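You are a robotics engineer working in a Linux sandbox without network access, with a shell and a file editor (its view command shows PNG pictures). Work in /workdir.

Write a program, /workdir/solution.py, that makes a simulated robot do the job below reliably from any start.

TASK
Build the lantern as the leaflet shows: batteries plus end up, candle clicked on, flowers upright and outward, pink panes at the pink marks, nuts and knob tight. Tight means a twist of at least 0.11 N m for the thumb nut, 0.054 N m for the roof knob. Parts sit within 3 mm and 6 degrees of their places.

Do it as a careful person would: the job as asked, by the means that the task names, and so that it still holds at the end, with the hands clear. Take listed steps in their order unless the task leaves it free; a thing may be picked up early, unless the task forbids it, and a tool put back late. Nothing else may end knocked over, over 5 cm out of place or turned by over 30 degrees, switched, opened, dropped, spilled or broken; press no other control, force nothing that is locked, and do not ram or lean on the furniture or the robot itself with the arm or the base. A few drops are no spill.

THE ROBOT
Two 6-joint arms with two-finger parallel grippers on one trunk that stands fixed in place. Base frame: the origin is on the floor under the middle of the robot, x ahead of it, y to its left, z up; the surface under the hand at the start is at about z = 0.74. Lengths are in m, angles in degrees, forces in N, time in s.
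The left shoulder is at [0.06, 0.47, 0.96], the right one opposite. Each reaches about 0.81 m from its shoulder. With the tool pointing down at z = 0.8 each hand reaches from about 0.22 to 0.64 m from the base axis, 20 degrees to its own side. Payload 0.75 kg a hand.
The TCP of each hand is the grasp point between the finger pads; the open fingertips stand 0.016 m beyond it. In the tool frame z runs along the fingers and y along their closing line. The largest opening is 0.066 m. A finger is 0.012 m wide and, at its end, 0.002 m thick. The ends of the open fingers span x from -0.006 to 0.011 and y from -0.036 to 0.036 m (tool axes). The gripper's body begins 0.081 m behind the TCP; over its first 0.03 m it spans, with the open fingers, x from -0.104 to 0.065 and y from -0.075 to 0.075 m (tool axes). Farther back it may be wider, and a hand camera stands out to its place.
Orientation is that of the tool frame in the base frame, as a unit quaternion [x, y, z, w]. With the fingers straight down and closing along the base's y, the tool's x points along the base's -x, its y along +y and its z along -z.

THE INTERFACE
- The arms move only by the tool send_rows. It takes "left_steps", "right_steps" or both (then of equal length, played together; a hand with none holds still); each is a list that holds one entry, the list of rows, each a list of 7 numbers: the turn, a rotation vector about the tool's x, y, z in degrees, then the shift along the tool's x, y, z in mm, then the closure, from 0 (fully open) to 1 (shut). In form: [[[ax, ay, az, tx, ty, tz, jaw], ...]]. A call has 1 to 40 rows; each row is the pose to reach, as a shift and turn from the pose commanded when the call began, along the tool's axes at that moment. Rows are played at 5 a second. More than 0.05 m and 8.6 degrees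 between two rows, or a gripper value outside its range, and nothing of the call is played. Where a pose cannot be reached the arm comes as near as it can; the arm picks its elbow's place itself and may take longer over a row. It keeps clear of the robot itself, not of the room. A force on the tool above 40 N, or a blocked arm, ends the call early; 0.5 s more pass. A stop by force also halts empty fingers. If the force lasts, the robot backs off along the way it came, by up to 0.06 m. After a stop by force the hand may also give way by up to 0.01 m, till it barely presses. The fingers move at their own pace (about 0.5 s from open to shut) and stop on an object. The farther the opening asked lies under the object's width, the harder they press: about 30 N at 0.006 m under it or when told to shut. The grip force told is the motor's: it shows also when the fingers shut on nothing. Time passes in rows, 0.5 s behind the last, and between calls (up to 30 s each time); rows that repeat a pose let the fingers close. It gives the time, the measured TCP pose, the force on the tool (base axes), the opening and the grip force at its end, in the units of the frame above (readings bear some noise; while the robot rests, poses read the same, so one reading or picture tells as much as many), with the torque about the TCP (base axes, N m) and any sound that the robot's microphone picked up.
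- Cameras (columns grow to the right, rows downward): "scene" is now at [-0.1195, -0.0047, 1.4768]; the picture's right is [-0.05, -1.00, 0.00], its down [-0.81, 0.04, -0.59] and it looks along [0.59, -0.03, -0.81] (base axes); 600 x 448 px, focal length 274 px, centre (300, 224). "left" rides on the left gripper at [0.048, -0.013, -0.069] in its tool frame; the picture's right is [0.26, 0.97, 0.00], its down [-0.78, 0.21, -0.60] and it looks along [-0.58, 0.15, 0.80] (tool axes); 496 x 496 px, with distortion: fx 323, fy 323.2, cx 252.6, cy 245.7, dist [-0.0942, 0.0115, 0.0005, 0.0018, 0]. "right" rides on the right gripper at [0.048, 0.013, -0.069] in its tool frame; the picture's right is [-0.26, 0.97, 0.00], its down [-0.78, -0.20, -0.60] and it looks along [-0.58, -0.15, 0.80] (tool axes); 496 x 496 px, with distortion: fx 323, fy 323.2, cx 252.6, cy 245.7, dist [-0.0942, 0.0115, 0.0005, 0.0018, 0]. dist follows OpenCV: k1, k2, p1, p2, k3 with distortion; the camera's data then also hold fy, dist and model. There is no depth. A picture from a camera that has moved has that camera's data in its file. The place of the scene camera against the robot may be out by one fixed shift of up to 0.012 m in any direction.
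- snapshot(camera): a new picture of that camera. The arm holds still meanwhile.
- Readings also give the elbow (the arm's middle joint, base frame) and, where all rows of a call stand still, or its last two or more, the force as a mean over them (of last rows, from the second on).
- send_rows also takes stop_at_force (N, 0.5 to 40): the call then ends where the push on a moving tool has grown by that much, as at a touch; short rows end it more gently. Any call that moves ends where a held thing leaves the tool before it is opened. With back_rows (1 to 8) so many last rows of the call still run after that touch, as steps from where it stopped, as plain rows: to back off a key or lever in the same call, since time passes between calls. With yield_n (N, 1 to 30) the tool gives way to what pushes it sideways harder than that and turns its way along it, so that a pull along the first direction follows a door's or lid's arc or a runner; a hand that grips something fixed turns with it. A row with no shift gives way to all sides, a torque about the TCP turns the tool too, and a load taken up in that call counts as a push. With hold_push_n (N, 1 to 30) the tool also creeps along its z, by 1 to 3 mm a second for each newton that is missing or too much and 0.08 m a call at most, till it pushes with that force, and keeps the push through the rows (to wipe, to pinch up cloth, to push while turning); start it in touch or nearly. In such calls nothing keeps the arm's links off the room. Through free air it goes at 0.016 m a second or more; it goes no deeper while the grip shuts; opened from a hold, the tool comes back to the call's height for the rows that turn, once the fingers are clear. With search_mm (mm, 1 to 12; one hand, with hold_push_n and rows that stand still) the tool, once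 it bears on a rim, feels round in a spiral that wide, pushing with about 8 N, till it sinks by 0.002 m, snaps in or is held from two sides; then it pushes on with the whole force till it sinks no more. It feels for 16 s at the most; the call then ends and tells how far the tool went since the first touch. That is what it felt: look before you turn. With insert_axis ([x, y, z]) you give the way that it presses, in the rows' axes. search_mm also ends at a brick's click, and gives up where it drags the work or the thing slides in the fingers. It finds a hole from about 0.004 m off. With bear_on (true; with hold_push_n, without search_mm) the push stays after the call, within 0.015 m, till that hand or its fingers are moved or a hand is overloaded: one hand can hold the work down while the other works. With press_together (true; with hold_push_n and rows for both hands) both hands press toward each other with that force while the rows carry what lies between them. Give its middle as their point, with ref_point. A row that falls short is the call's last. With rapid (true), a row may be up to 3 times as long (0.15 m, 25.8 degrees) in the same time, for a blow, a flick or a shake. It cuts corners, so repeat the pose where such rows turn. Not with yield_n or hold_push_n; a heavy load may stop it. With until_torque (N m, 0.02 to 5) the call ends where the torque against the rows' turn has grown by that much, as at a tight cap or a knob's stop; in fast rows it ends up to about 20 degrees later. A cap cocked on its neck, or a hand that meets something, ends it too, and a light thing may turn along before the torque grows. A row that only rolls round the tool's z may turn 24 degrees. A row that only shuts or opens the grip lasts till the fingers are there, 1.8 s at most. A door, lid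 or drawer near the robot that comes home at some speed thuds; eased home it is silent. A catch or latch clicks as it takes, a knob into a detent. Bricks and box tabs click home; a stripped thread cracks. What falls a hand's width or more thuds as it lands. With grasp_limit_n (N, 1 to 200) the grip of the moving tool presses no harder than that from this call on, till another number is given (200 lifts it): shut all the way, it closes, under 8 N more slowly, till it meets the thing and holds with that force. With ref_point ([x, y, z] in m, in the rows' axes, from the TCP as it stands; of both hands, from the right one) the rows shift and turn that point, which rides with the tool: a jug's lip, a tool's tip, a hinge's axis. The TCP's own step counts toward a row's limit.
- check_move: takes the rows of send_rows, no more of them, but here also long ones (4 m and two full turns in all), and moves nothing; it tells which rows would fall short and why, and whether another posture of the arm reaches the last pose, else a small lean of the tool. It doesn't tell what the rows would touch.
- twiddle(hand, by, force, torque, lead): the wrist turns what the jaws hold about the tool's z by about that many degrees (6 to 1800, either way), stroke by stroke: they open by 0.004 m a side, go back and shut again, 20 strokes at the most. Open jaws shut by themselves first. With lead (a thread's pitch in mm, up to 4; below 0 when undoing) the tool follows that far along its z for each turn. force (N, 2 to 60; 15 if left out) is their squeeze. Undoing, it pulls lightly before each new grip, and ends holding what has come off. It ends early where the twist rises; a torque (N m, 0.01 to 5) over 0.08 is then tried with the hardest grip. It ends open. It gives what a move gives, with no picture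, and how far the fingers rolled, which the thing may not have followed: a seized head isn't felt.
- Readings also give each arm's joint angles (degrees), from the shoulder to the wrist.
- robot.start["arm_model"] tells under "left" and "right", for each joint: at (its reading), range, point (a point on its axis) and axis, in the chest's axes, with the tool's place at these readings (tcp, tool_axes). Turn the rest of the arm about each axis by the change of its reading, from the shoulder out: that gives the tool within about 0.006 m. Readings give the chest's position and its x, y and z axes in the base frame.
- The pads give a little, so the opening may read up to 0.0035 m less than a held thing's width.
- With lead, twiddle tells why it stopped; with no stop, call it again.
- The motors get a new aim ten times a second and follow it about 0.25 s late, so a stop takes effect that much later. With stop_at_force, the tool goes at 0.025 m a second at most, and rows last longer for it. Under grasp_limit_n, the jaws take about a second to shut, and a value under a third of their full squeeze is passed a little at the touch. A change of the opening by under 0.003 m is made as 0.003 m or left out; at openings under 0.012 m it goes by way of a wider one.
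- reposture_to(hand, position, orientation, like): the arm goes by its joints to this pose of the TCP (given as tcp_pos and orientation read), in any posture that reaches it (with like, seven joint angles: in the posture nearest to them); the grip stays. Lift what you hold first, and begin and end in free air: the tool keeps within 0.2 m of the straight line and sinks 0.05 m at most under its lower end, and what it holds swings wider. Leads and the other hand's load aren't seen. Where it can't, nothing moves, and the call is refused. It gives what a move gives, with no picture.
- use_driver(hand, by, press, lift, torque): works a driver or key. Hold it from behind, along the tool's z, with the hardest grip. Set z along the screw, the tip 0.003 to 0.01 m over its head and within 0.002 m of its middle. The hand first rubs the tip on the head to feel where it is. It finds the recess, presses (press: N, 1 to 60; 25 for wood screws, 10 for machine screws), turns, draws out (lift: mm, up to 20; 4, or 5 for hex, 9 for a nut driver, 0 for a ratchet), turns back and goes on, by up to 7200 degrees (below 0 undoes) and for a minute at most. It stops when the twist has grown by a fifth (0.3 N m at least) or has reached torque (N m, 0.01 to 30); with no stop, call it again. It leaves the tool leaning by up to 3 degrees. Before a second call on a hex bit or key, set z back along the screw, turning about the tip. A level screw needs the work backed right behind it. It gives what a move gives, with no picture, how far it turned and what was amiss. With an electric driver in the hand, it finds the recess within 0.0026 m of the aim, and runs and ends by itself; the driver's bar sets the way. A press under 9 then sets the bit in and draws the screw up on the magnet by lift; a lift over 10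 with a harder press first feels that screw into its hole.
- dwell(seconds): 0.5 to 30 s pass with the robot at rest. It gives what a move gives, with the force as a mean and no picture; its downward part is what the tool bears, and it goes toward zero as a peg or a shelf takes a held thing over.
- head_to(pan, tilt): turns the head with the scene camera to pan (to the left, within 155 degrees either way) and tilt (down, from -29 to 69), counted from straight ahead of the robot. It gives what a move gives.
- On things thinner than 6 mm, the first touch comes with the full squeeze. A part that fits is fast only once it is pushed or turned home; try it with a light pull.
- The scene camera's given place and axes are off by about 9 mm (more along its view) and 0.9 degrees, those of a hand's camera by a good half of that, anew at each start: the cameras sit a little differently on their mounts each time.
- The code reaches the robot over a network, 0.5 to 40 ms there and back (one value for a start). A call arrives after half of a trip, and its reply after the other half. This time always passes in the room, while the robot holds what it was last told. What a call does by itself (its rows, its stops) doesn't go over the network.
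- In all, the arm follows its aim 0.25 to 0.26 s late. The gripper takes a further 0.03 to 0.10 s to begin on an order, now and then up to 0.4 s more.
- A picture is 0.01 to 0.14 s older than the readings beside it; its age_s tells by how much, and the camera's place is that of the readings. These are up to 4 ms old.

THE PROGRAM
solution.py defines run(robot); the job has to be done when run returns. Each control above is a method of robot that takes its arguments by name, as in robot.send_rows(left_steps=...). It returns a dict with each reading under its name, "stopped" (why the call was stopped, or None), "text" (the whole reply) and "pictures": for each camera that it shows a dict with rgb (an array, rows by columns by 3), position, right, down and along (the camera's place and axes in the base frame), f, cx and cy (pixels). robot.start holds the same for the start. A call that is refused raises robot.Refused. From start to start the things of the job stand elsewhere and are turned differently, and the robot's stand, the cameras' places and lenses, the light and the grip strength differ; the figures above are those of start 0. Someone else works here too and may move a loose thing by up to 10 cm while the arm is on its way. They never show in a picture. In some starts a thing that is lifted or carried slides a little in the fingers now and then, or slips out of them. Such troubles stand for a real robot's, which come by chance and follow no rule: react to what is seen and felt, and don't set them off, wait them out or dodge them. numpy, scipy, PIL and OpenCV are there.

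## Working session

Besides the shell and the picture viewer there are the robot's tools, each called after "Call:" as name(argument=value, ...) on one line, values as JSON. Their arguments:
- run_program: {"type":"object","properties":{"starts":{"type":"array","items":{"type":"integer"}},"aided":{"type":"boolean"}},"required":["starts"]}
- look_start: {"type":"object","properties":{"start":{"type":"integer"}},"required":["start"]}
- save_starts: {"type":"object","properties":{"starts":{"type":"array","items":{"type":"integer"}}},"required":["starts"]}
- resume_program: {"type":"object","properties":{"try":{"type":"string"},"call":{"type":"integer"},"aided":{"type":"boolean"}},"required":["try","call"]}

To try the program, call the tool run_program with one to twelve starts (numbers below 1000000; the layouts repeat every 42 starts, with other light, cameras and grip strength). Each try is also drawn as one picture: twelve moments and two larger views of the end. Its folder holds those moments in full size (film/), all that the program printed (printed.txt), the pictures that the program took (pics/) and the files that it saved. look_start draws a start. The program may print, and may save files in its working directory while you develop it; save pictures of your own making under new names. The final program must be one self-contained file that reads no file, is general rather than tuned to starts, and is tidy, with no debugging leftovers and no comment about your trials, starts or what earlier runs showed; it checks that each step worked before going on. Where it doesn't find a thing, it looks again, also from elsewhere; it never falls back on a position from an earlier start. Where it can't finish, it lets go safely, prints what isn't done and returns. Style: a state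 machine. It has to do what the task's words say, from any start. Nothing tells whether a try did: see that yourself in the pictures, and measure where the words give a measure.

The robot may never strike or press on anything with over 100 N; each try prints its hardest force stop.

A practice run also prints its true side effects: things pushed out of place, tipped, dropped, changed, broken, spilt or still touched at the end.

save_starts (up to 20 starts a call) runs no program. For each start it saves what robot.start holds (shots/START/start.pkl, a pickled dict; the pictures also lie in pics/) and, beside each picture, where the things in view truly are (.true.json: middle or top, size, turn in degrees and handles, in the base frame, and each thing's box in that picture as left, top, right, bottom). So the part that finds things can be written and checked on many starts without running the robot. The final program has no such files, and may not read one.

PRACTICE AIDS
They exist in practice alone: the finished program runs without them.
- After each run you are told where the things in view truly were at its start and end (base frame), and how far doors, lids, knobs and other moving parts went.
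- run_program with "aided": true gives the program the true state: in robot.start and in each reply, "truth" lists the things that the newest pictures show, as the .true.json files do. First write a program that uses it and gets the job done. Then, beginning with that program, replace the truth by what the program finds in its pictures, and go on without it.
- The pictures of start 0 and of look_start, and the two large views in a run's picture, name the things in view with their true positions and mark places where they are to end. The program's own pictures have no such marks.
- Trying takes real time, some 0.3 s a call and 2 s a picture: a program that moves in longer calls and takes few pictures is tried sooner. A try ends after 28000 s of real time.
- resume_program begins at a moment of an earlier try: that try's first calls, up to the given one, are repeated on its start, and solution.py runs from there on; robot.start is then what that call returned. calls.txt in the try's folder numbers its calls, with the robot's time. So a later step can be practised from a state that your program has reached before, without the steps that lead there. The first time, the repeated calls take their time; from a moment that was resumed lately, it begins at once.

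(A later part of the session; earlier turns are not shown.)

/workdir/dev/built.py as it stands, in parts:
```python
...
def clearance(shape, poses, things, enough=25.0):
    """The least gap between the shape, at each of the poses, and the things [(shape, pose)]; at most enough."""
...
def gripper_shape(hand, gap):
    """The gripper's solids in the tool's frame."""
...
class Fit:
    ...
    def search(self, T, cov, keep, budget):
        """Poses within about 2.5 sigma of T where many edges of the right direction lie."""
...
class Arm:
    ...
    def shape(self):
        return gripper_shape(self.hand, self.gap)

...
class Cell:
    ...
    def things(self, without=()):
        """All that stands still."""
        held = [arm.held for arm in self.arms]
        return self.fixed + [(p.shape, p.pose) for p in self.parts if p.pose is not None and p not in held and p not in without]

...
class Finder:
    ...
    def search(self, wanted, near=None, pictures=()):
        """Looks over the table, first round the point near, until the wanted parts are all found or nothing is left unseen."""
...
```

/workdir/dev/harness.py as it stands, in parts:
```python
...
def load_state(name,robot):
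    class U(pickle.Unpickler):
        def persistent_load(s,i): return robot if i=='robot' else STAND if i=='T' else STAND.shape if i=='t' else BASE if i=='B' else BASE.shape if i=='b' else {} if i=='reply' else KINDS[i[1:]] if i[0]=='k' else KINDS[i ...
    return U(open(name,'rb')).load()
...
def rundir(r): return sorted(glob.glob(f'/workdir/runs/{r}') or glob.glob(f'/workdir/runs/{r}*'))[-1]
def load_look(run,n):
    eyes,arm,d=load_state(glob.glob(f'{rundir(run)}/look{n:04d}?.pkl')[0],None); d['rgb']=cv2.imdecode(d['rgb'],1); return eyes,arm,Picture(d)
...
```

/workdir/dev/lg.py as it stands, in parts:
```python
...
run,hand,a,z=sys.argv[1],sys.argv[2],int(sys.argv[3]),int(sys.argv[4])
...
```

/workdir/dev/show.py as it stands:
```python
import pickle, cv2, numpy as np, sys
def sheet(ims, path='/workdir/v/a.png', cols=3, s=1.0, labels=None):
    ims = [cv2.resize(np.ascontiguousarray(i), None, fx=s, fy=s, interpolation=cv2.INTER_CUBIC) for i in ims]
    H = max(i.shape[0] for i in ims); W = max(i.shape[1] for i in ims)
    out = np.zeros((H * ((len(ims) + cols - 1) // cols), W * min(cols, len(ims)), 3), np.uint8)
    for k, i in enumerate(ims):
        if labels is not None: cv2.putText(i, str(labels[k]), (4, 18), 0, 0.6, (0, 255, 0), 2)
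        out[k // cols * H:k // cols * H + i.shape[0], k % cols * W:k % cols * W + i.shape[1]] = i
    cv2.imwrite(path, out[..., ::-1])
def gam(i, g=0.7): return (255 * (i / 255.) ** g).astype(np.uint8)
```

```bash
cd /workdir/runs; sed -n 18,112p 043_start54/printed.txt | cut -c1-220
```

```text
  seen [-124. -312.    6.] [(' nut', 67, 79, 3, 0), (' nut', 50, 80, 3, 179), ('knob', 46, 65, 3, 0), (' nut', 35, 64, 2, 89)]
  seen [ -28. -416.   -5.] [('knob', 56, 92, 2, 0), ('knob', 42, 95, 2, 179), (' nut', 34, 100, 1, 0), (' nut', 29, 99, 0, 89)]
  seen [ 140. -112.   -4.] [('tery', 60, 76, 3, 90), ('tery', 60, 76, 3, 90), ('tery', 51, 24, 3, 90), ('tery', 51, 24, 3, 90)]
  seen [208. 104.  -4.] [('tery', 35, 42, 2, 90), ('tery', 36, 11, 2, 89), ('tery', 30, 16, 1, 0), ('tery', 36, 0, 2, 179)]
  seen [200.  20.  -4.] [('tery', 40, 41, 2, 89), ('tery', 31, 53, 1, 89), ('tery', 30, 37, 0, 90), ('tery', 31, 36, 0, 89)]
  seen [196. -44.  -4.] [('tery', 29, 91, 2, 90), ('tery', 29, 91, 2, 90), ('tery', 31, 34, 1, 89), ('tery', 28, 38, 1, 90)]
  seen [200. -16.  -4.] [('tery', 52, 82, 3, 89), ('tery', 45, 27, 3, 0), ('tery', 51, 0, 3, 90), ('tery', 46, 4, 2, 179)]
  searched 6 12 []
[53] choose 
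  time 106 cpu 18
[53] inspect battery holder
  seen [-121. -415.   15.] [('lder', 61, 41, 2, 21), ('lder', 61, 47, 2, 21), ('lder', 61, 41, 2, 21), ('lder', 25, 67, 0, 21)]
[61] plan battery holder
  chain 3.28 place right 0.0
[61] pick battery holder
  before grasp 0.6 434 [-0.24  0.51 -0.03  0.47 -0.02  0.12]
  approach miss [0.36 0.47 0.63]
  gap 21.1 of 21.8
  in hand [0.61] [-0.33 -0.05 -0.01  0.37  0.02 -0.08] wide [{'r': None, 'b': None}] [ 0.28  0.19 -0.01]
[71] plan battery holder
  chain 3.07 place right 0.0
[71] place battery holder
  in hand [0.58 0.72] [ 0.62 -0.01  2.92 -0.07 -4.81  0.04] wide [{'r': None, 'b': 69}, {'r': None, 'b': 69}] [ 0.23  0.11 -0.  ]
  hover miss [-0.31 -0.29  0.18] [1.05 0.83 0.  ]
  entered [ 0.07  0.59 -5.42]
  down -4.0 [0.51 0.95 0.39]
[86] verify battery holder
  seat (array([0.81, 0.71]), array([ 0.49,  0.56,  0.3 , -0.12,  0.04, -0.11]))
  seated [ 0.49  0.56  0.3  -0.12  0.04 -0.11] base [0.26 0.26 0.08]
[88] advance battery holder
[88] choose 
  time 177 cpu 23
[88] inspect battery
  seen [ 145. -111.   -4.] [('tery', 29, 24, 1, 90), ('tery', 29, 26, 1, 90), ('tery', 36, 0, 1, 90), ('tery', 25, 12, 1, 89)]
Trouble: the battery is not where it was
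[97] recover battery
[97] search battery
  seen [ 96. 160.   7.] [('tery', 86, 91, 2, 0), ('tery', 72, 95, 2, 89), ('tery', 76, 18, 2, 179), ('tery', 70, 12, 2, 90)]
  searched 2 4 []
[105] choose battery
  time 232 cpu 29
[105] inspect battery
  seen [ 99. 146.  25.] [('tery', 81, 90, 2, 0), ('tery', 82, 89, 2, 0), ('tery', 79, 19, 2, 179), ('tery', 24, 7, 1, 90)]
[113] plan battery
  errands ['corner post']
[113] choose battery
  time 244 cpu 31
[113] inspect corner post
  seen [ 65. 150.  60.] [('post', 80, 79, 2, 0), ('post', 80, 79, 2, 0), ('post', 80, 79, 2, 0), ('post', 80, 76, 2, 0)]
[119] plan corner post
[119] pick corner post
  before grasp 0.74 104 [-0.23  0.2  -0.11  0.57  0.24  0.63]
  approach miss [-0.97  0.36 -1.54]
  gap 21.1 of 22.0
  in hand [0.68] [-0.02  0.31  1.06  0.66  4.55  0.66] wide [{'r': 54, 'b': 16}] [0.4  0.24 0.09]
[131] plan corner post
[131] set_down corner post
  in hand [0.66] [-0.27 -0.31  1.38  0.68  0.66  0.15] wide [{'r': 83, 'b': 0}] [0.38 0.28 0.1 ]
  hover miss [-0.53 -0.55  0.88] [-0.14  2.42  0.  ]
[142] inspect corner post
  seen [-115.  205.   60.] [('post', 73, 79, 2, 0), ('post', 73, 75, 2, 0), ('post', 43, 68, 2, 0), ('post', 41, 70, 1, 0)]
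[149] plan corner post
[149] advance corner post
[149] choose 
  time 307 cpu 38
[149] inspect battery
  seen [ 99. 145.  25.] [('tery', 82, 90, 2, 0), ('tery', 82, 90, 2, 0), ('tery', 80, 20, 2, 179), ('tery', 31, 51, 1, 90)]
[155] plan battery
  chain 1.36 place left 24
[155] pick battery
  before grasp 0.79 158 [-0.47  0.42 -0.06  0.09 -0.01 -0.  ]
  approach miss [ 0.52 -1.    1.25]
  gap 12.5 of 14.0
  in hand [0.81] [ 0.28  0.12 -0.03 -1.01 -0.95  0.55] wide [{'r': None, 'b': None}] [0.36 0.31 0.09]
[166] plan battery
  chain 0.41 place left 24
[166] place battery
  in hand [0.6  0.56] [-0.25 -0.07 -1.4   0.    0.54  0.01] wide [{'r': None, 'b': 2}, {'r': 60, 'b': 3}] [0.31 0.2  0.08]
  hover miss [-0.66  0.01 -0.06] [0. 0. 0.]
  entered [ 1.79  0.92 -3.5 ]
  down 20.0 [ 5.87 -0.97  9.94]
  in hand [0.58 0.52] [-0.18 -0.02  0.49  0.13  0.24 -0.08] wide [{'r': None, 'b': 1}, {'r': 59, 'b': 3}] [0.26 0.14 0.08]
  hover miss [-0.42  0.16 -1.33] [ 1.73 -2.68  0.  ]
  entered [ 2.5  -1.07 -6.95]
  down 20.0 [ 1.08  1.04 -3.75]
[188] verify battery
  seat (array([0.06, 0.26]), array([-0.87, -0.27, -5.1 ,  0.97, -3.34,  0.  ]))
  seat (array([0.28, 0.08]), array([-0.73, -0.31,  7.06, -0.23, -4.7 , -0.  ]))
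Trouble: the battery is not in its place
[199] recover battery
[199] search battery
  seen [208. 112.  -4.] [('tery', 23, 97, 0, 90), ('tery', 51, 15, 2, 90), ('tery', 41, 0, 2, 90), ('tery', 28, 0, 0, 89)]
  seen [200. -12.  -4.] [('tery', 28, 100, 1, 89), ('tery', 26, 34, 0, 89), ('tery', 25, 32, 0, 89), ('tery', 25, 19, 0, 179)]
  seen [200.  24.  -4.] [('tery', 26, 19, 0, 179), ('tery', 31, 0, 1, 89), ('tery', 27, 0, 0, 0), ('tery', 20, 0, 0, 90)]
  seen [200.  52.  -4.] [('tery', 25, 99, 0, 90), ('tery', 25, 99, 0, 89), ('tery', 44, 42, 2, 89), ('tery', 45, 19, 2, 90)]
```

```bash
cd /workdir/runs; sed -n 20,66p 043_start47/printed.txt | cut -c1-200 | grep -v "seen \["; echo ...; sed -n 130,275p 043_start47/printed.txt | cut -c1-200| grep -v "seen \["
```

```text
  searched 6 16 []
[62] choose 
  time 116 cpu 24
[62] inspect battery holder
[68] plan battery holder
  chain 3.54 place right 0.0
[68] pick battery holder
  before grasp 0.63 434 [-0.11  0.03  0.01  0.26  0.23  0.09]
  approach miss [ 0.02  0.38 -1.29]
  gap 21.0 of 21.8
  in hand [0.6] [-0.7   0.02  0.05  0.77  0.63  0.19] wide [{'r': None, 'b': None}] [-0.05 -0.01  0.  ]
[78] plan battery holder
  chain 6.42 hand_over  0.0
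[78] hand_over battery holder
  in hand [0.66 0.8 ] [ 0.14  0.17 -0.18 -0.03 -0.2  -0.22] wide [{'r': None, 'b': None}, {'r': None, 'b': None}] [-0.05 -0.01  0.  ]
  approach miss [0.08 0.   1.47]
  gap 20.8 of 21.8
  in hand [0.65 0.7 ] [-0.16  0.3   0.02  0.02  0.03 -0.13] wide [{'r': None, 'b': None}, {'r': None, 'b': None}] [-0.05 -0.01  0.  ]
[95] plan battery holder
  chain 1.34 place left 0.0
[95] place battery holder
  in hand [0.59 0.64] [ 0.44  0.07 -0.23  0.18 -0.04 -0.03] wide [{'r': None, 'b': 80}, {'r': 82, 'b': 67}] [-0.13  0.05  0.01]
  hover miss [ 0.39  0.76 -2.01] [ 0.42 -0.32  0.  ]
  entered [ 0.58 -0.48 -5.48]
  down -4.0 [ 0.48 -0.84  0.33]
[114] verify battery holder
  seat (array([0.93, 0.76]), array([ 0.43, -0.74,  0.43, -0.12,  0.17, -0.01]))
  seated [ 0.43 -0.74  0.43 -0.12  0.17 -0.01] base [-0.38  0.32  0.01]
[116] advance battery holder
[116] choose 
  time 214 cpu 30
[116] inspect battery
Trouble: the battery is not where it was
[126] recover battery
...
  searched 26 32 ['battery']
[226] choose battery
  time 452 cpu 98
[226] inspect battery
[234] plan battery
  chain 0.68 place left 24
[234] pick battery
  before grasp 0.73 156 [-0.51 -0.25  0.01 -0.19  0.18 -0.  ]
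  approach miss [-0.33  0.54  1.84]
  gap 12.6 of 14.0
  in hand [0.76] [-1.02 -0.01 -0.22  0.43 -0.82 -0.24] wide [{'r': 75, 'b': None}] [-0.24  0.51  0.03]
[245] plan battery
  chain 0.46 place left 24
[245] place battery
  in hand [0.79 0.81] [-0.15  0.21 -0.53 -0.23  0.37  0.11] wide [{'r': None, 'b': 2}, {'r': 79, 'b': 1}] [-0.24  0.5   0.03]
  hover miss [-0.46 -0.58  0.14] [1.85 2.06 0.  ]
  entered [ 0.67  0.74 -4.95]
  down 20.0 [-1.58 -1.28 -2.93]
[260] verify battery
  seat (array([0.01, 0.01]), array([ 0.35, -0.09, -0.09,  0.3 ,  1.11, -0.  ]))
  seat (array([0.05, 0.05]), array([-0.01,  0.15,  1.65, -0.48, -0.09, -0.  ]))
Trouble: the battery is not in its place
[271] recover battery
[271] verify battery
  seat (array([0.05]), array([ 0.12, -0.09,  1.2 ,  0.24,  0.4 ,  0.  ]))
  seat (array([0.05, 0.17]), array([ 0.1 ,  0.48, 19.89, -1.74, -0.26, -0.  ]))
Trouble: the battery is not in its place
[278] recover battery
[278] search battery
  searched 4 8 []
[311] choose battery
  time 637 cpu 134
[311] inspect battery
[317] plan battery
  chain 4.33 place left 24
[317] pick battery
  before grasp 0.57 158 [-0.21 -0.12  0.07  0.27 -0.44 -0.45]
  approach miss [ 0.47 -0.18  0.12]
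  gap 12.6 of 14.0
  in hand [0.55] [ 0.69  0.03 -0.72 -0.06  0.48 -0.15] wide [{'r': None, 'b': None}] [-0.21  0.48  0.03]
[327] plan battery
  chain 1.91 place left 24
[327] place battery
  in hand [0.59 0.71] [-0.16 -0.1   0.42  0.12 -0.6   0.3 ] wide [{'r': 66, 'b': 4}, {'r': None, 'b': 9}] [-0.21  0.48  0.03]
Trouble: the left hand is held back by something
[339] recover battery
  in hand [0.72] [-0.51  0.13  0.26 -0.17  0.85 -0.4 ] wide [{'r': 77, 'b': 6}] [-0.2   0.46  0.02]
[342] plan battery
  chain 5.91 place left 24
[342] place battery
  in hand [0.72 0.7 ] [ 0.24 -0.41 -0.37  0.12 -0.2   0.11] wide [{'r': 72, 'b': 4}, {'r': None, 'b': 10}] [-0.19  0.44  0.02]
  hover miss [1.08 0.67 2.67] [-3.87 -0.22  0.  ]
  entered [2.99 0.93 1.8 ]
  entered [2.92 0.99 2.41]
  entered [1.26 2.07 2.45]
  entered [1.78 2.08 2.23]
  in hand [0.71 0.69] [-0.12 -0.25  0.68  0.05  0.01  0.04] wide [{'r': 73, 'b': 4}, {'r': None, 'b': 10}] [-0.18  0.41  0.02]
  hover miss [-0.3   0.14 -0.84] [-0.64  0.03  0.  ]
  entered [3.88 0.32 1.53]
  entered [-0.03  0.1   2.54]
  entered [2.3  0.07 1.49]
  entered [-0.24 -0.06  2.12]
  in hand [0.71 0.69] [ 0.29  0.21 -0.3  -0.05  0.13 -0.03] wide [{'r': 64, 'b': 4}, {'r': None, 'b': 8}] [-0.17  0.4   0.02]
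  hover miss [-0.13 -0.75  0.95] [-0.83  1.01  0.  ]
  entered [ 2.59 -0.42  2.18]
  entered [-1.09 -0.36  2.53]
  entered [ 0.88 -0.02  2.87]
  entered [-1.94 -0.25  3.2 ]
  in hand [0.71 0.7 ] [-0.3   0.05  0.14 -0.01 -0.06 -0.  ] wide [{'r': 75, 'b': 4}, {'r': None, 'b': 9}] [-0.16  0.38  0.01]
  hover miss [ 0.69 -0.16 -0.74] [2.15 1.18 0.  ]
  entered [4.54 0.44 1.22]
  entered [0.93 0.24 1.7 ]
  entered [0.92 0.32 1.91]
  entered [-0.02  0.52  1.92]
Trouble: the battery does not go in
[392] recover battery
  in hand [0.73] [-0.47  0.05  0.27 -0.02  0.09 -0.05] wide [{'r': 72, 'b': 3}] [-0.16  0.36  0.01]
[393] plan battery
  chain 9.77 place left 24
[393] place battery
  in hand [0.72 0.72] [ 0.32  0.07 -0.56 -0.01 -0.19  0.  ] wide [{'r': 77, 'b': 6}, {'r': None, 'b': 9}] [-0.15  0.35  0.01]
  hover miss [ 0.68  0.22 -1.33] [0. 0. 0.]
  entered [ 3.63 -0.61  1.19]
  entered [-1.68 -0.69  1.56]
  entered [ 1.08 -0.32  2.25]
  entered [-2.53  0.15  1.92]
  in hand [0.72 0.74] [-0.19 -0.15  0.08  0.03 -0.03  0.02] wide [{'r': 77, 'b': 6}, {'r': None, 'b': 10}] [-0.15  0.34  0.01]
  hover miss [0.55 0.35 1.  ] [-0.19  1.1   0.  ]
  entered [4.25 0.84 1.48]
  entered [0.44 0.61 1.42]
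  entered [0.85 0.44 1.19]
  entered [-1.79 -2.65  1.74]
  in hand [0.71 0.73] [0.02 0.03 0.22 0.01 0.08 0.02] wide [{'r': 77, 'b': 5}, {'r': None, 'b': 10}] [-0.14  0.33  0.01]
  hover miss [-0.23 -0.53 -1.4 ] [ 0.12 -0.04  0.  ]
  entered [ 2.47 -0.37  1.02]
  entered [ 0.1  -0.8   2.13]
  entered [-0.6  -0.89  1.92]
  entered [-2.37 -0.45  2.18]
  in hand [0.71 0.73] [ 0.03  0.14 -0.07 -0.03 -0.03 -0.02] wide [{'r': 73, 'b': 6}, {'r': None, 'b': 10}] [-0.14  0.32  0.01]
  hover miss [-0.12  0.13 -2.23] [-0.99 -0.63  0.  ]
  entered [ 2.36 -1.08  0.94]
  entered [-0.33 -1.21  1.07]
  entered [-2.12 -0.68  2.5 ]
  entered [-1.11 -0.87  1.54]
Trouble: the battery does not go in
[440] recover battery
  in hand [0.72] [-0.29  0.05  0.4  -0.04  0.1  -0.09] wide [{'r': 75, 'b': 6}] [-0.14  0.31  0.  ]
[441] plan battery
  chain 12.56 hand_over  24
[441] hand_over battery
   !! call 445 heard: thud, thud
  in hand [0.55 0.67] [-0.31 -0.01 -0.72  0.08 -0.05  0.21] wide [{'r': 79, 'b': None}, {'r': None, 'b': None}] [-0.15  0.31  0.  ]
  approach miss [ 0.4  -0.39  0.02]
  gap 12.6 of 14.0
```

View /workdir/runs/043_start54/film.png

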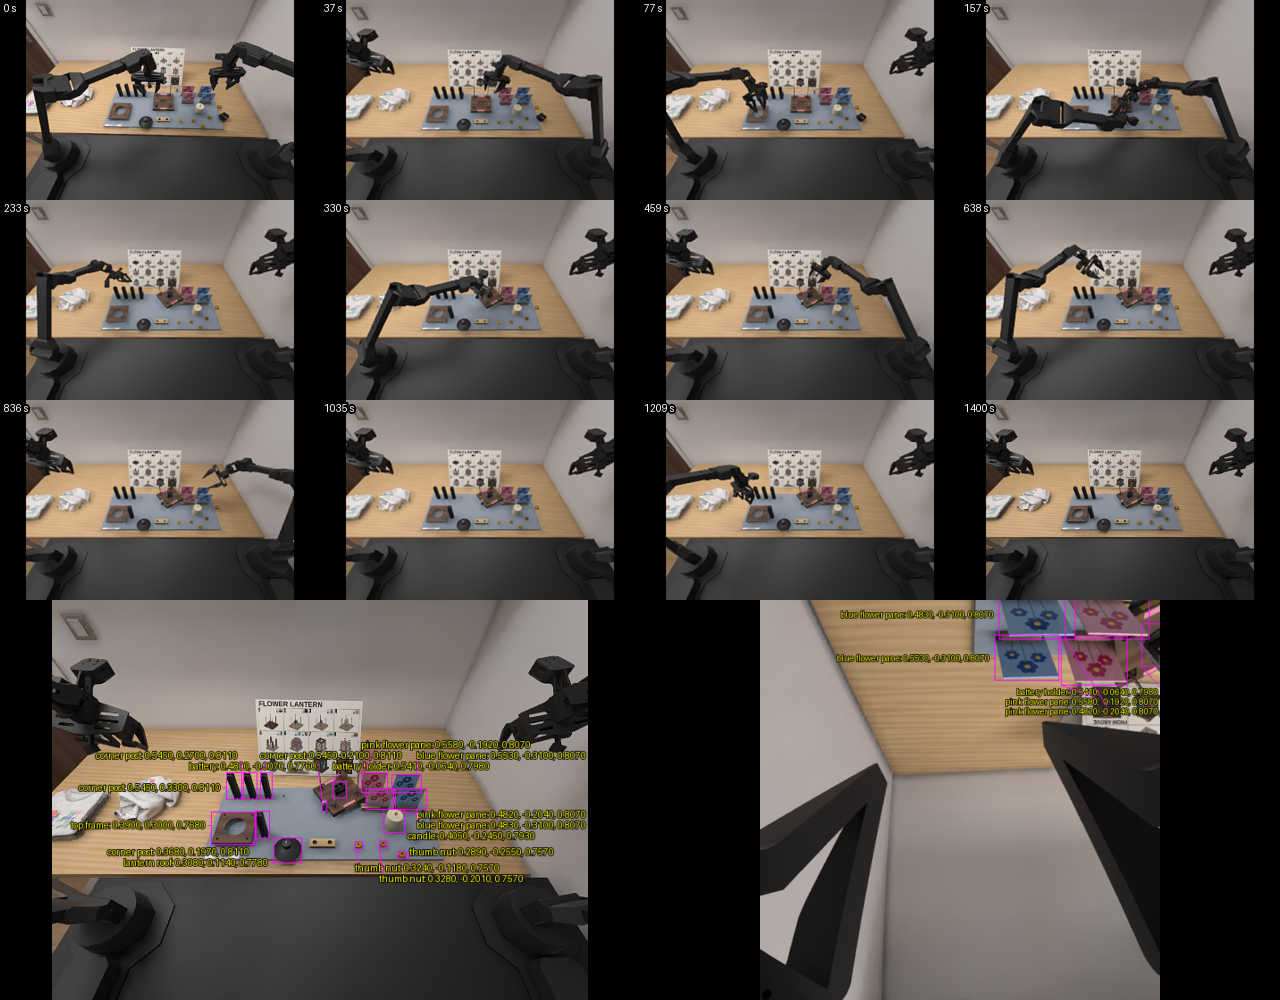

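```bash
cd /workdir/runs; for s in 54 47 82 83 51 45 73 75; do echo "== $s"; grep -E "^\[|base \[|\] \[ ?-?[0-9.]+ +-?[0-9.]+ +-?[0-9. ]+\]$" 043_start$s/printed.txt | python3 -c "
import sys,re
last=None;st=''
for l in sys.stdin:
    if l.startswith('['): st=l.strip(); continue
    m=re.search(r'\[([^\[\]]*)\]\s*$',l)
    if m and ('base' in l or 'in hand' in l or 'height' in l):
        v=[float(x) for x in m.group(1).split()]
        if len(v)==3 and (last is None or max(abs(a-b) for a,b in zip(v,last))>4): print('  ',st,l.strip()[:8],v); last=v
"; done
```

```text
== 54
   [61] pick battery holder in hand  [0.28, 0.19, -0.01]
== 47
   [68] pick battery holder in hand  [-0.05, -0.01, 0.0]
== 82
   [66] pick blue pane in hand  [0.23, -0.06, 0.01]
   [484] place corner post in hand  [-0.56, 4.18, 2.65]
== 83
   [63] pick battery holder in hand  [0.41, 0.2, 0.05]
   [1174] screw thumb nut height 4 [4.64, -0.68, -3.36]
   [1174] screw thumb nut height 2 [6.16, -5.57, -3.05]
   [1174] screw thumb nut height 0 [10.13, -14.53, -1.63]
   [1447] screw thumb nut height 4 [-6.35, -6.85, -4.51]
   [1447] screw thumb nut height 3 [-13.44, -1.97, -6.31]
   [1447] screw thumb nut height 2 [-23.03, 3.34, -9.07]
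   [1447] screw thumb nut height 2 [-28.69, 6.51, -9.62]
   [1447] screw thumb nut height 1 [-37.85, 11.11, -10.66]
   [1447] screw thumb nut height 0 [-45.09, 14.51, -10.98]
   [1721] screw thumb nut height 3 [-49.42, 17.0, -9.1]
   [1877] pick roof in hand  [-42.34, -2.14, -18.54]
== 51
   [71] pick battery holder in hand  [0.35, 0.16, 0.06]
   [886] screw thumb nut height 3 [4.46, 5.33, -1.91]
   [886] screw thumb nut height 1 [8.53, 10.67, -3.55]
   [1113] pick thumb nut in hand  [14.13, 12.82, -6.28]
   [1142] screw thumb nut height 3 [13.95, 8.4, -8.7]
   [1142] screw thumb nut height 1 [14.31, 3.99, -10.22]
   [1142] screw thumb nut height 0 [13.33, -1.49, -13.72]
   [1595] verify thumb nut seated [ [8.36, -3.35, -13.87]
   [1808] verify roof seated [ [1.87, -7.63, -11.47]
== 45
   [68] pick battery holder in hand  [0.2, 0.01, 0.03]
   [750] screw thumb nut height 4 [4.39, 7.27, -1.67]
   [750] screw thumb nut height 3 [9.49, 10.4, -3.3]
   [750] screw thumb nut height 2 [15.17, 13.5, -6.53]
   [750] screw thumb nut height 2 [19.2, 17.06, -5.11]
   [750] screw thumb nut height 1 [23.63, 19.98, -4.83]
   [962] verify thumb nut seated [ [26.87, 24.4, -2.97]
== 73
   [60] pick battery holder in hand  [-0.07, 0.1, -0.02]
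   [653] screw thumb nut height 3 [4.51, 1.77, -3.19]
   [841] pick thumb nut in hand  [9.87, 5.92, -5.47]
   [871] screw thumb nut height 1 [12.52, 1.82, -5.8]
   [1054] place thumb nut in hand  [13.5, -2.2, -6.71]
   [1224] pick thumb nut in hand  [12.59, 4.75, -10.48]
   [1420] verify roof seated [ [7.95, 3.04, -10.42]
== 75
   [70] pick battery holder in hand  [0.25, -0.05, -0.04]
   [766] screw thumb nut height 4 [4.05, 4.17, -1.38]
   [766] screw thumb nut height 2 [11.73, 12.28, -5.29]
   [766] screw thumb nut height 1 [18.01, 17.37, -9.02]
   [993] pick thumb nut in hand  [27.09, 22.69, -14.11]
   [1018] screw thumb nut height 1 [29.53, 17.33, -15.0]
   [1209] pick thumb nut in hand  [31.1, 11.74, -15.45]
   [1455] screw thumb nut height 2 [27.02, 11.31, -15.14]
   [1455] screw thumb nut height 1 [22.84, 13.63, -17.04]
```

```bash
cd /workdir/runs; ls 043_start73 | grep -v -E "^(fit|look|ck)"; ls 043_start73/film; head -5 043_start73/calls.txt; for s in 82 45 51 73; do echo == $s; grep -n -B3 -A12 "is not where it was" 043_start$s/printed.txt | cut -c1-120 | grep -E "inspect|seen|searched" | head -8; done; grep -h "is not where it was" -B3 04[0-2]*/printed.txt | grep inspect | head -20
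```

```text
calls.txt
film
film.png
log.pkl
pics
printed.txt
solution.py
00_0s.png
01_52s.png
02_153s.png
03_240s.png
04_380s.png
05_588s.png
06_899s.png
07_1110s.png
08_1369s.png
09_1686s.png
10_2304s.png
11_2646s.png
1 1.8 s reposture_to
2 3.1 s reposture_to
3 4.3 s head_to
4 4.3 s snapshot
5 5.2 s check_move
== 82
157-[274] inspect candle
158-  seen [ -75. -246.   35.] [('ndle', 7, 11, 0, 90), ('ndle', 8, 7, 0, 90), ('ndle', 7, 6, 0, 89), ('ndle', 6, 0, 0, 
162-  seen [ -88. -148.   14.] [('ndle', 55, 97, 3, 0), ('ndle', 17, 71, 1, 90), ('ndle', 16, 70, 1, 89), ('ndle', 16, 6
163-  searched 2 4 []
166-[290] inspect candle
167-  seen [ -86. -152.   35.] [('ndle', 58, 96, 2, 0), ('ndle', 58, 96, 2, 0), ('ndle', 14, 73, 0, 90), ('ndle', 14, 68
== 45
96-[165] inspect candle
97-  seen [ -75. -245.   35.] [('ndle', 10, 29, 0, 90), ('ndle', 6, 13, 0, 0), ('ndle', 8, 10, 0, 89), ('ndle', 10, 3, 0
101-  seen [ -56. -176.   14.] [('ndle', 58, 94, 3, 0), ('ndle', 18, 58, 1, 90), ('ndle', 15, 58, 0, 89), ('ndle', 15, 5
102-  searched 2 4 []
105-[182] inspect candle
106-  seen [ -54. -171.   35.] [('ndle', 55, 96, 2, 0), ('ndle', 55, 96, 2, 0), ('ndle', 15, 56, 0, 89), ('ndle', 10, 59
== 51
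508-[833] inspect thumb nut
509-  seen [-148. -322.    7.] [('knob', 1, 0, 0, 0), ('knob', 3, 0, 0, 89), (' nut', 1, 0, 0, 0), ('knob', 3, 0, 0, 90)
513-  seen [ -92. -244.    6.] [(' nut', 84, 97, 2, 0), (' nut', 57, 97, 2, 179), ('knob', 47, 84, 2, 0), (' nut', 36, 9
514-  searched 2 4 []
517-[849] inspect thumb nut
518-  seen [-227. -267.   -4.] [(' nut', 75, 100, 2, 0), (' nut', 75, 100, 2, 0), (' nut', 38, 100, 1, 179), ('knob', 32
== 73
550-[1434] inspect roof knob
551-  seen [ -62. -300.    9.] [('knob', 6, 0, 0, 89), (' nut', 6, 0, 0, 89), ('knob', 4, 0, 0, 90), (' nut', 5, 0, 0, 9
555-  seen [ -28. -260.    6.] [('knob', 59, 94, 3, 0), (' nut', 41, 99, 2, 0), (' nut', 27, 98, 1, 179), (' nut', 27, 9
556-  searched 2 4 []
559-[1449] inspect roof knob
560-  seen [ -28. -258.    9.] [('knob', 61, 96, 2, 0), ('knob', 61, 95, 2, 2), ('knob', 47, 94, 2, 179), (' nut', 33, 1
[1198] inspect thumb nut
[69] inspect battery holder
[1504] inspect thumb nut
```

```bash
cd /workdir/runs; python3 - <<'E'
import cv2,glob,numpy as np
rows=[]
for s in (73,51,82,45):
    fs=sorted(glob.glob(f'043_start{s}/film/*.png')); ims=[]
    for f in fs:
        im=cv2.imread(f); h,w=im.shape[:2]
        c=im[int(h*.42):int(h*.72),int(w*.44):int(w*.82)]; c=cv2.resize(c,(300,178)); cv2.putText(c,f'{s} '+f.split('_')[-1][:-4],(3,14),0,.5,(0,255,0),1); ims.append(c)
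    ims=ims[:12]; rows+= [np.hstack(ims[:6]),np.hstack(ims[6:12])]
cv2.imwrite('/workdir/v/a.png',np.vstack(rows))
E
grep -E "^(1434|1449) " 043_start73/calls.txt; grep -E "^(833) " 043_start51/calls.txt; grep -E "^(274) " 043_start82/calls.txt; grep -E "^(165) " 043_start45/calls.txt
```

```text
1434 2481.1 s snapshot
1449 2500.5 s snapshot
833 1375.8 s snapshot
274 464.8 s snapshot
165 273.0 s snapshot
```

View /workdir/v/a.png

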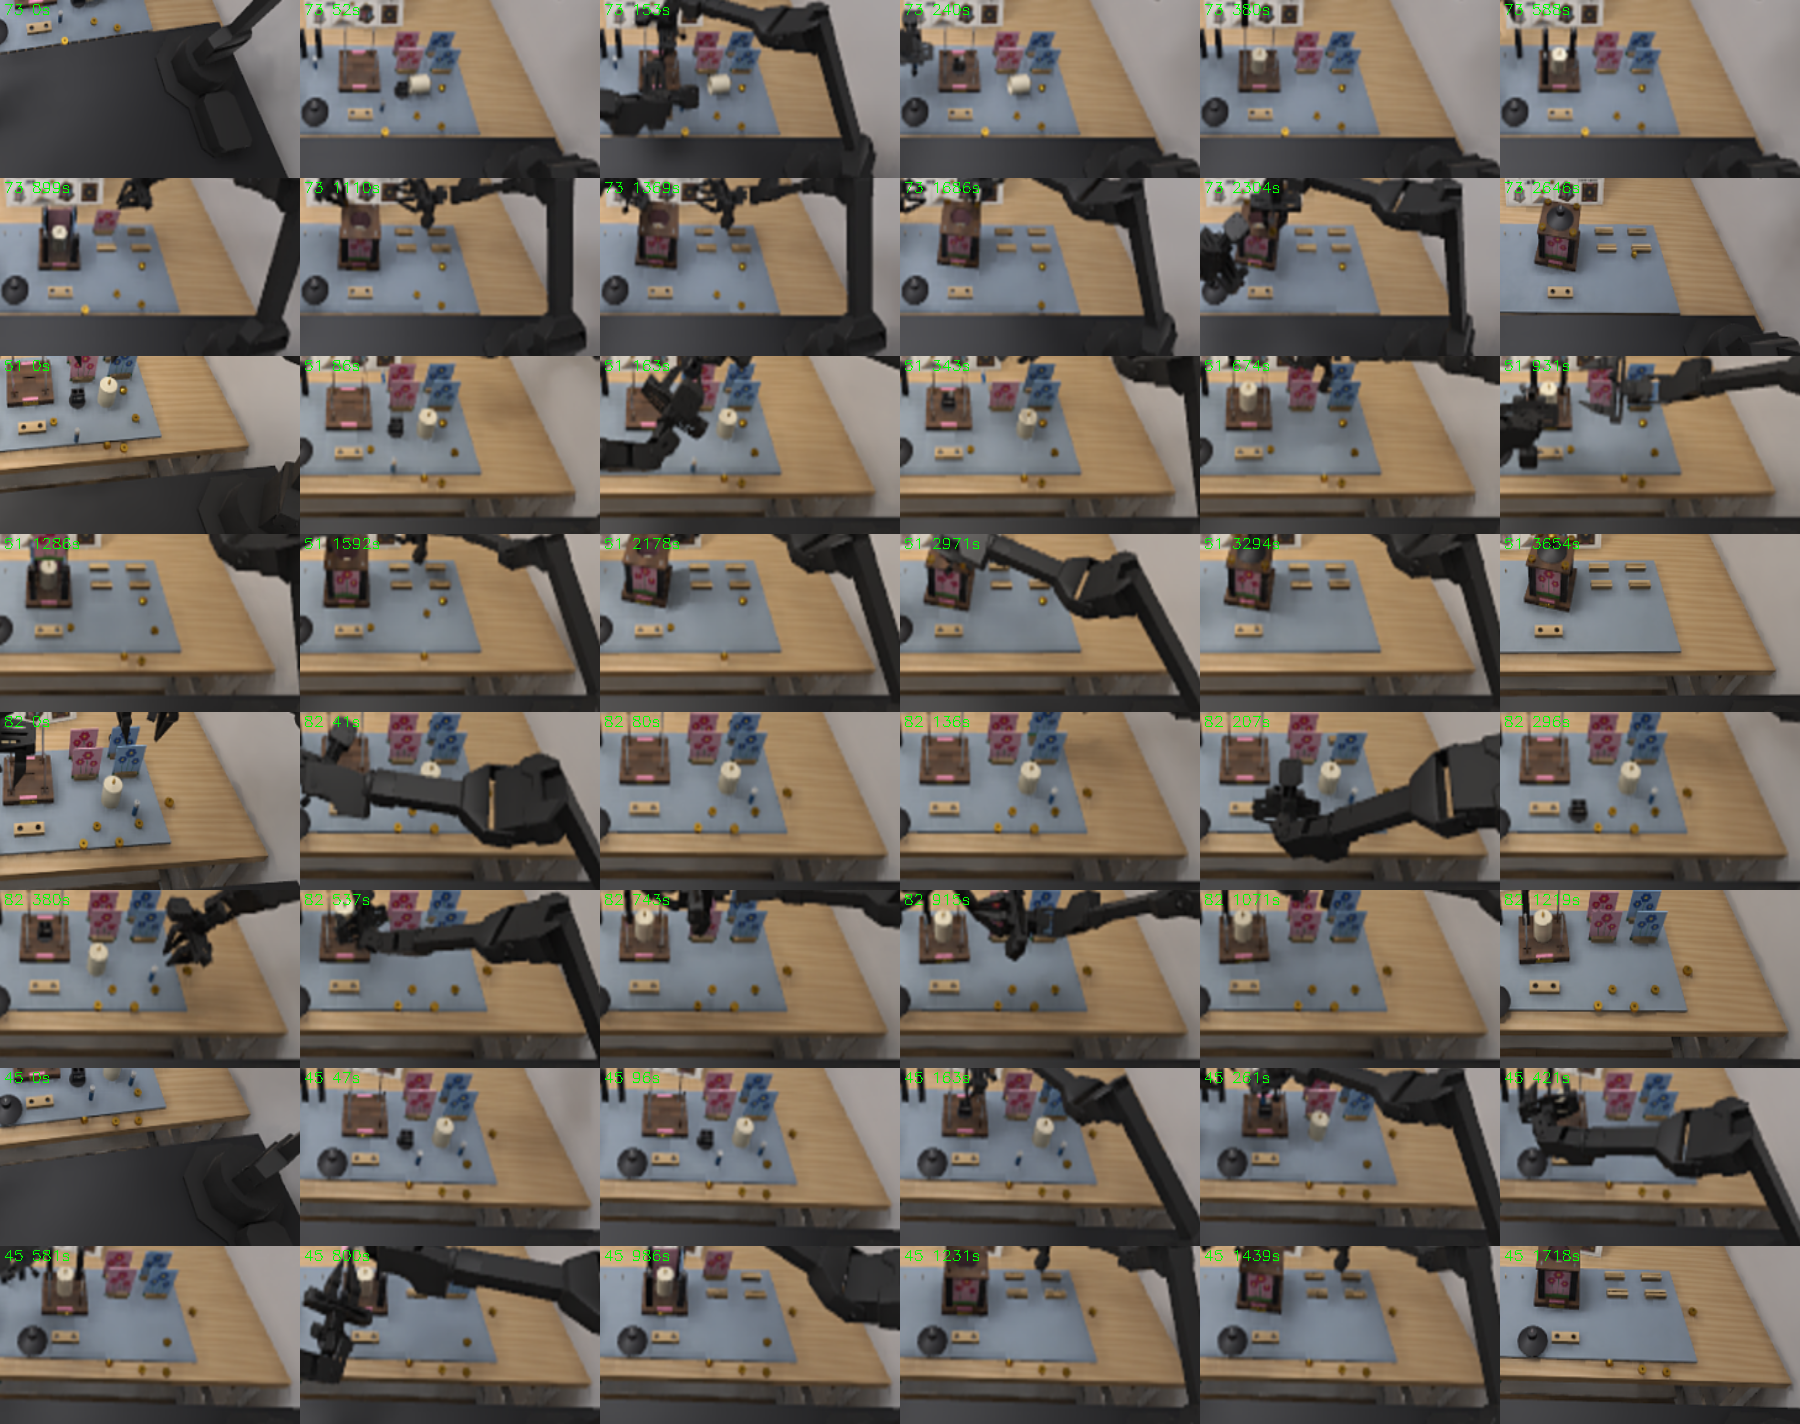

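```bash
cd /workdir/dev; cat lg.py; sed -n 84,100p ../runs/043_start54/calls.txt; python lg.py 043_start54 left 84 97;  python lg.py 043_start54 right 84 97; ls ../runs/043_start54 | grep -E "look00(8|9)"; ls ../runs/043_start47 | grep -E "look01(1|2)"
```

```text
from harness import *
run,hand,a,z=sys.argv[1],sys.argv[2],int(sys.argv[3]),int(sys.argv[4])
log=pickle.load(open(f'{rundir(run)}/log.pkl','rb'))
for n,name,r,k in log:
    if a<=n<=z:
        st=k.get(hand+'_steps')
        print(n,name[:6],r['t'],np.delete(r[hand+'_joint angles'],2),(1e3*np.array(r[hand+'_tcp_pos'])).round(1),r[hand+'_ft_force'],round(1e3*r[hand+'_finger_gap'],1),(len(st[0]),np.round(st[0][-1],1)) if st else '',r['stopped'] or '')
84 163.3 s send_rows
85 164.4 s send_rows
86 167.3 s send_rows
87 167.4 s snapshot
88 167.6 s snapshot
89 168.0 s check_move
90 173.4 s send_rows
91 179.1 s send_rows
92 179.2 s check_move
93 184.9 s send_rows
94 185.0 s snapshot
95 186.7 s check_move
96 194.4 s send_rows
97 194.4 s snapshot
98 195.6 s check_move
99 199.7 s send_rows
100 200.1 s check_move
84 send_r 163.3 [ 72.3  44.4  83.1 -67.3  63.9  -0.8] [375.3  26.8 841.9] [0.1, -0.1, 1.8] 65.9  
85 send_r 164.4 [ 72.3  44.4  83.1 -67.3  63.9  -0.8] [375.2  26.9 841.7] [-0.4, -0.1, 0.9] 65.9  
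86 send_r 167.3 [ 72.3  44.4  83.2 -67.3  63.9  -0.8] [375.1  27.1 841.3] [-0.2, 0.7, 1.6] 65.9  
90 send_r 173.4 [  8.4 -28.4 104.9  -0.1  75.    0.2] [ 353.7  426.9 1147.2] [4.0, -1.3, 3.0] 65.9 (24, array([  34.3,    5.8, -104.9,  485.8,   40.2, -141. ,    0. ])) 
91 send_r 179.1 [  8.4 -28.5 105.    0.   74.9   0.2] [ 353.3  426.9 1146.7] [3.0, -0.5, 2.2] 65.9  
93 send_r 184.9 [  8.4 -28.6 105.1   0.   74.9   0.2] [ 353.   426.9 1146.3] [1.9, -0.4, 0.9] 65.9  
96 send_r 194.4 [  8.3 -28.7 105.2   0.   74.9   0.2] [ 352.6  427.1 1146.2] [1.8, -0.5, 1.2] 65.9  
84 send_r 163.3 [ 35.7  49.   71.6  57.1  44.5 -85.5] [484.8 -20.3 821.1] [-1.4, -1.4, 0.5] 21.1 (1, array([  0.4,  -0.7,  -0.5, -11.5,  -2.1,  -8.2,   1. ])) 
85 send_r 164.4 [ 35.7  49.   71.6  57.1  44.6 -85.4] [484.6 -20.3 821.2] [-2.0, 0.0, -1.0] 30.0 (2, array([ 0. , -0. , -0. , -0. ,  0. ,  0. ,  0.5])) 
86 send_r 167.3 [ 35.6  44.8  71.1  52.9  47.7 -79.6] [483.3 -21.3 860.8] [0.5, 2.2, -4.4] 30.0 (12, array([  0.2,  -0.6,  -0.6, -40.2,   3.3, -36.6,   0.5])) 
90 send_r 173.4 [ 35.6  44.5  71.   52.9  47.8 -79.6] [484.1 -21.  864.5] [3.3, 1.9, -4.2] 30.0  
91 send_r 179.1 [ 35.6  44.4  70.9  52.2  47.9 -79. ] [484.9 -22.1 865.9] [0.5, 1.4, -5.9] 50.3 (2, array([ 0.,  0.,  0., -0.,  0.,  0.,  0.])) 
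93 send_r 184.9 [  25.1   35.5   71.     6.9   46.5 -121.7] [ 597.3 -199.4  908.1] [1.2, 1.2, 3.2] 65.9 (26, array([   6.4,   38.2,  -65.3,   97.6, -120.5, -145.9,    0. ])) 
96 send_r 194.4 [ 39.7  36.4  70.1  -7.4  46.7 109.3] [536.8 -98.6 904.1] [1.3, 0.6, 3.2] 65.9 (36, array([   6.9,    1.3,  207.7, -110.6,  -41.9,    6.1,    0. ])) 
look0087l.pkl
look0088r.pkl
look0094r.pkl
look0097r.pkl
look0115l.pkl
look0116r.pkl
look0123l.pkl
look0126l.pkl
```

```bash
cd /workdir/dev; python lg.py 043_start47 left 113 127; cat > t.py <<'E'
from harness import *
for run,ck,hand in (('043_start54',88,1),('043_start47',116,0)):
    b=load_state(f'{rundir(run)}/ck{ck}.pkl',None); c=b.cell; a=c.arms[hand]
    print([ (g,clearance(gripper_shape(a.hand,g),a.tool,c.things())[0].round(1)) for g in (30,40,50,66)])
ims=[]
for run,ns in (('043_start54',(88,94,97)),('043_start47',(115,123,126))):
    ims.append(np.hstack([gam(load_look(run,n)[2].rgb,.7) for n in ns]))
cv2.imwrite('/workdir/v/a.png',np.vstack(ims)[...,::-1])
E
python t.py
```

```text
113 send_r 200.0 [  31.7   57.8   79.9  106.3   59.9 -138.3] [474.8  18.2 806.2] [-2.7, 2.1, -0.5] 29.8 (2, array([ 0. , -0. , -0. ,  0. ,  0. ,  0. ,  0.5])) 
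114 send_r 202.9 [  31.8   51.8   82.4  104.    59.  -134. ] [474.5  18.3 847.2] [6.6, -4.5, -5.4] 29.8 (12, array([ -0.2,  -0.2,   0.4, -49.6,   0.3, -10.2,   0.5])) 
118 send_r 212.6 [  31.8   51.5   82.6  104.    58.9 -134.1] [474.4  18.3 849. ] [3.2, -1.5, -3.0] 29.8  
119 send_r 214.1 [  31.8   51.5   82.6  104.    58.9 -134.1] [474.4  18.2 849.4] [2.2, -2.8, -3.1] 29.8  
120 send_r 220.2 [  31.7   51.5   82.6  103.9   59.  -134.2] [474.4  18.5 849.3] [-1.2, 0.6, 0.2] 46.8 (2, array([0., 0., 0., 0., 0., 0., 0.])) 
122 send_r 226.3 [  32.8   29.6   86.1    8.9   64.6 -124.9] [440.4 192.1 863.6] [-3.1, 3.5, 0.7] 65.7 (27, array([  43.1,   61.4,   52.7,   31.2,  -32.6, -170.2,    0. ])) 
125 send_r 231.3 [  66.7   31.4   93.4  -54.2   69.7 -139. ] [376.7 119.2 884.6] [6.8, -2.3, 20.8] 65.9 (18, array([  41.6,   41.6,   75.7, -112.9,   30.5,   16.6,    0. ])) 
[(30, np.float64(0.8)), (40, np.float64(-2.5)), (50, np.float64(-5.1)), (66, np.float64(-9.7))]
[(30, np.float64(6.6)), (40, np.float64(2.6)), (50, np.float64(-1.1)), (66, np.float64(-7.8))]
```

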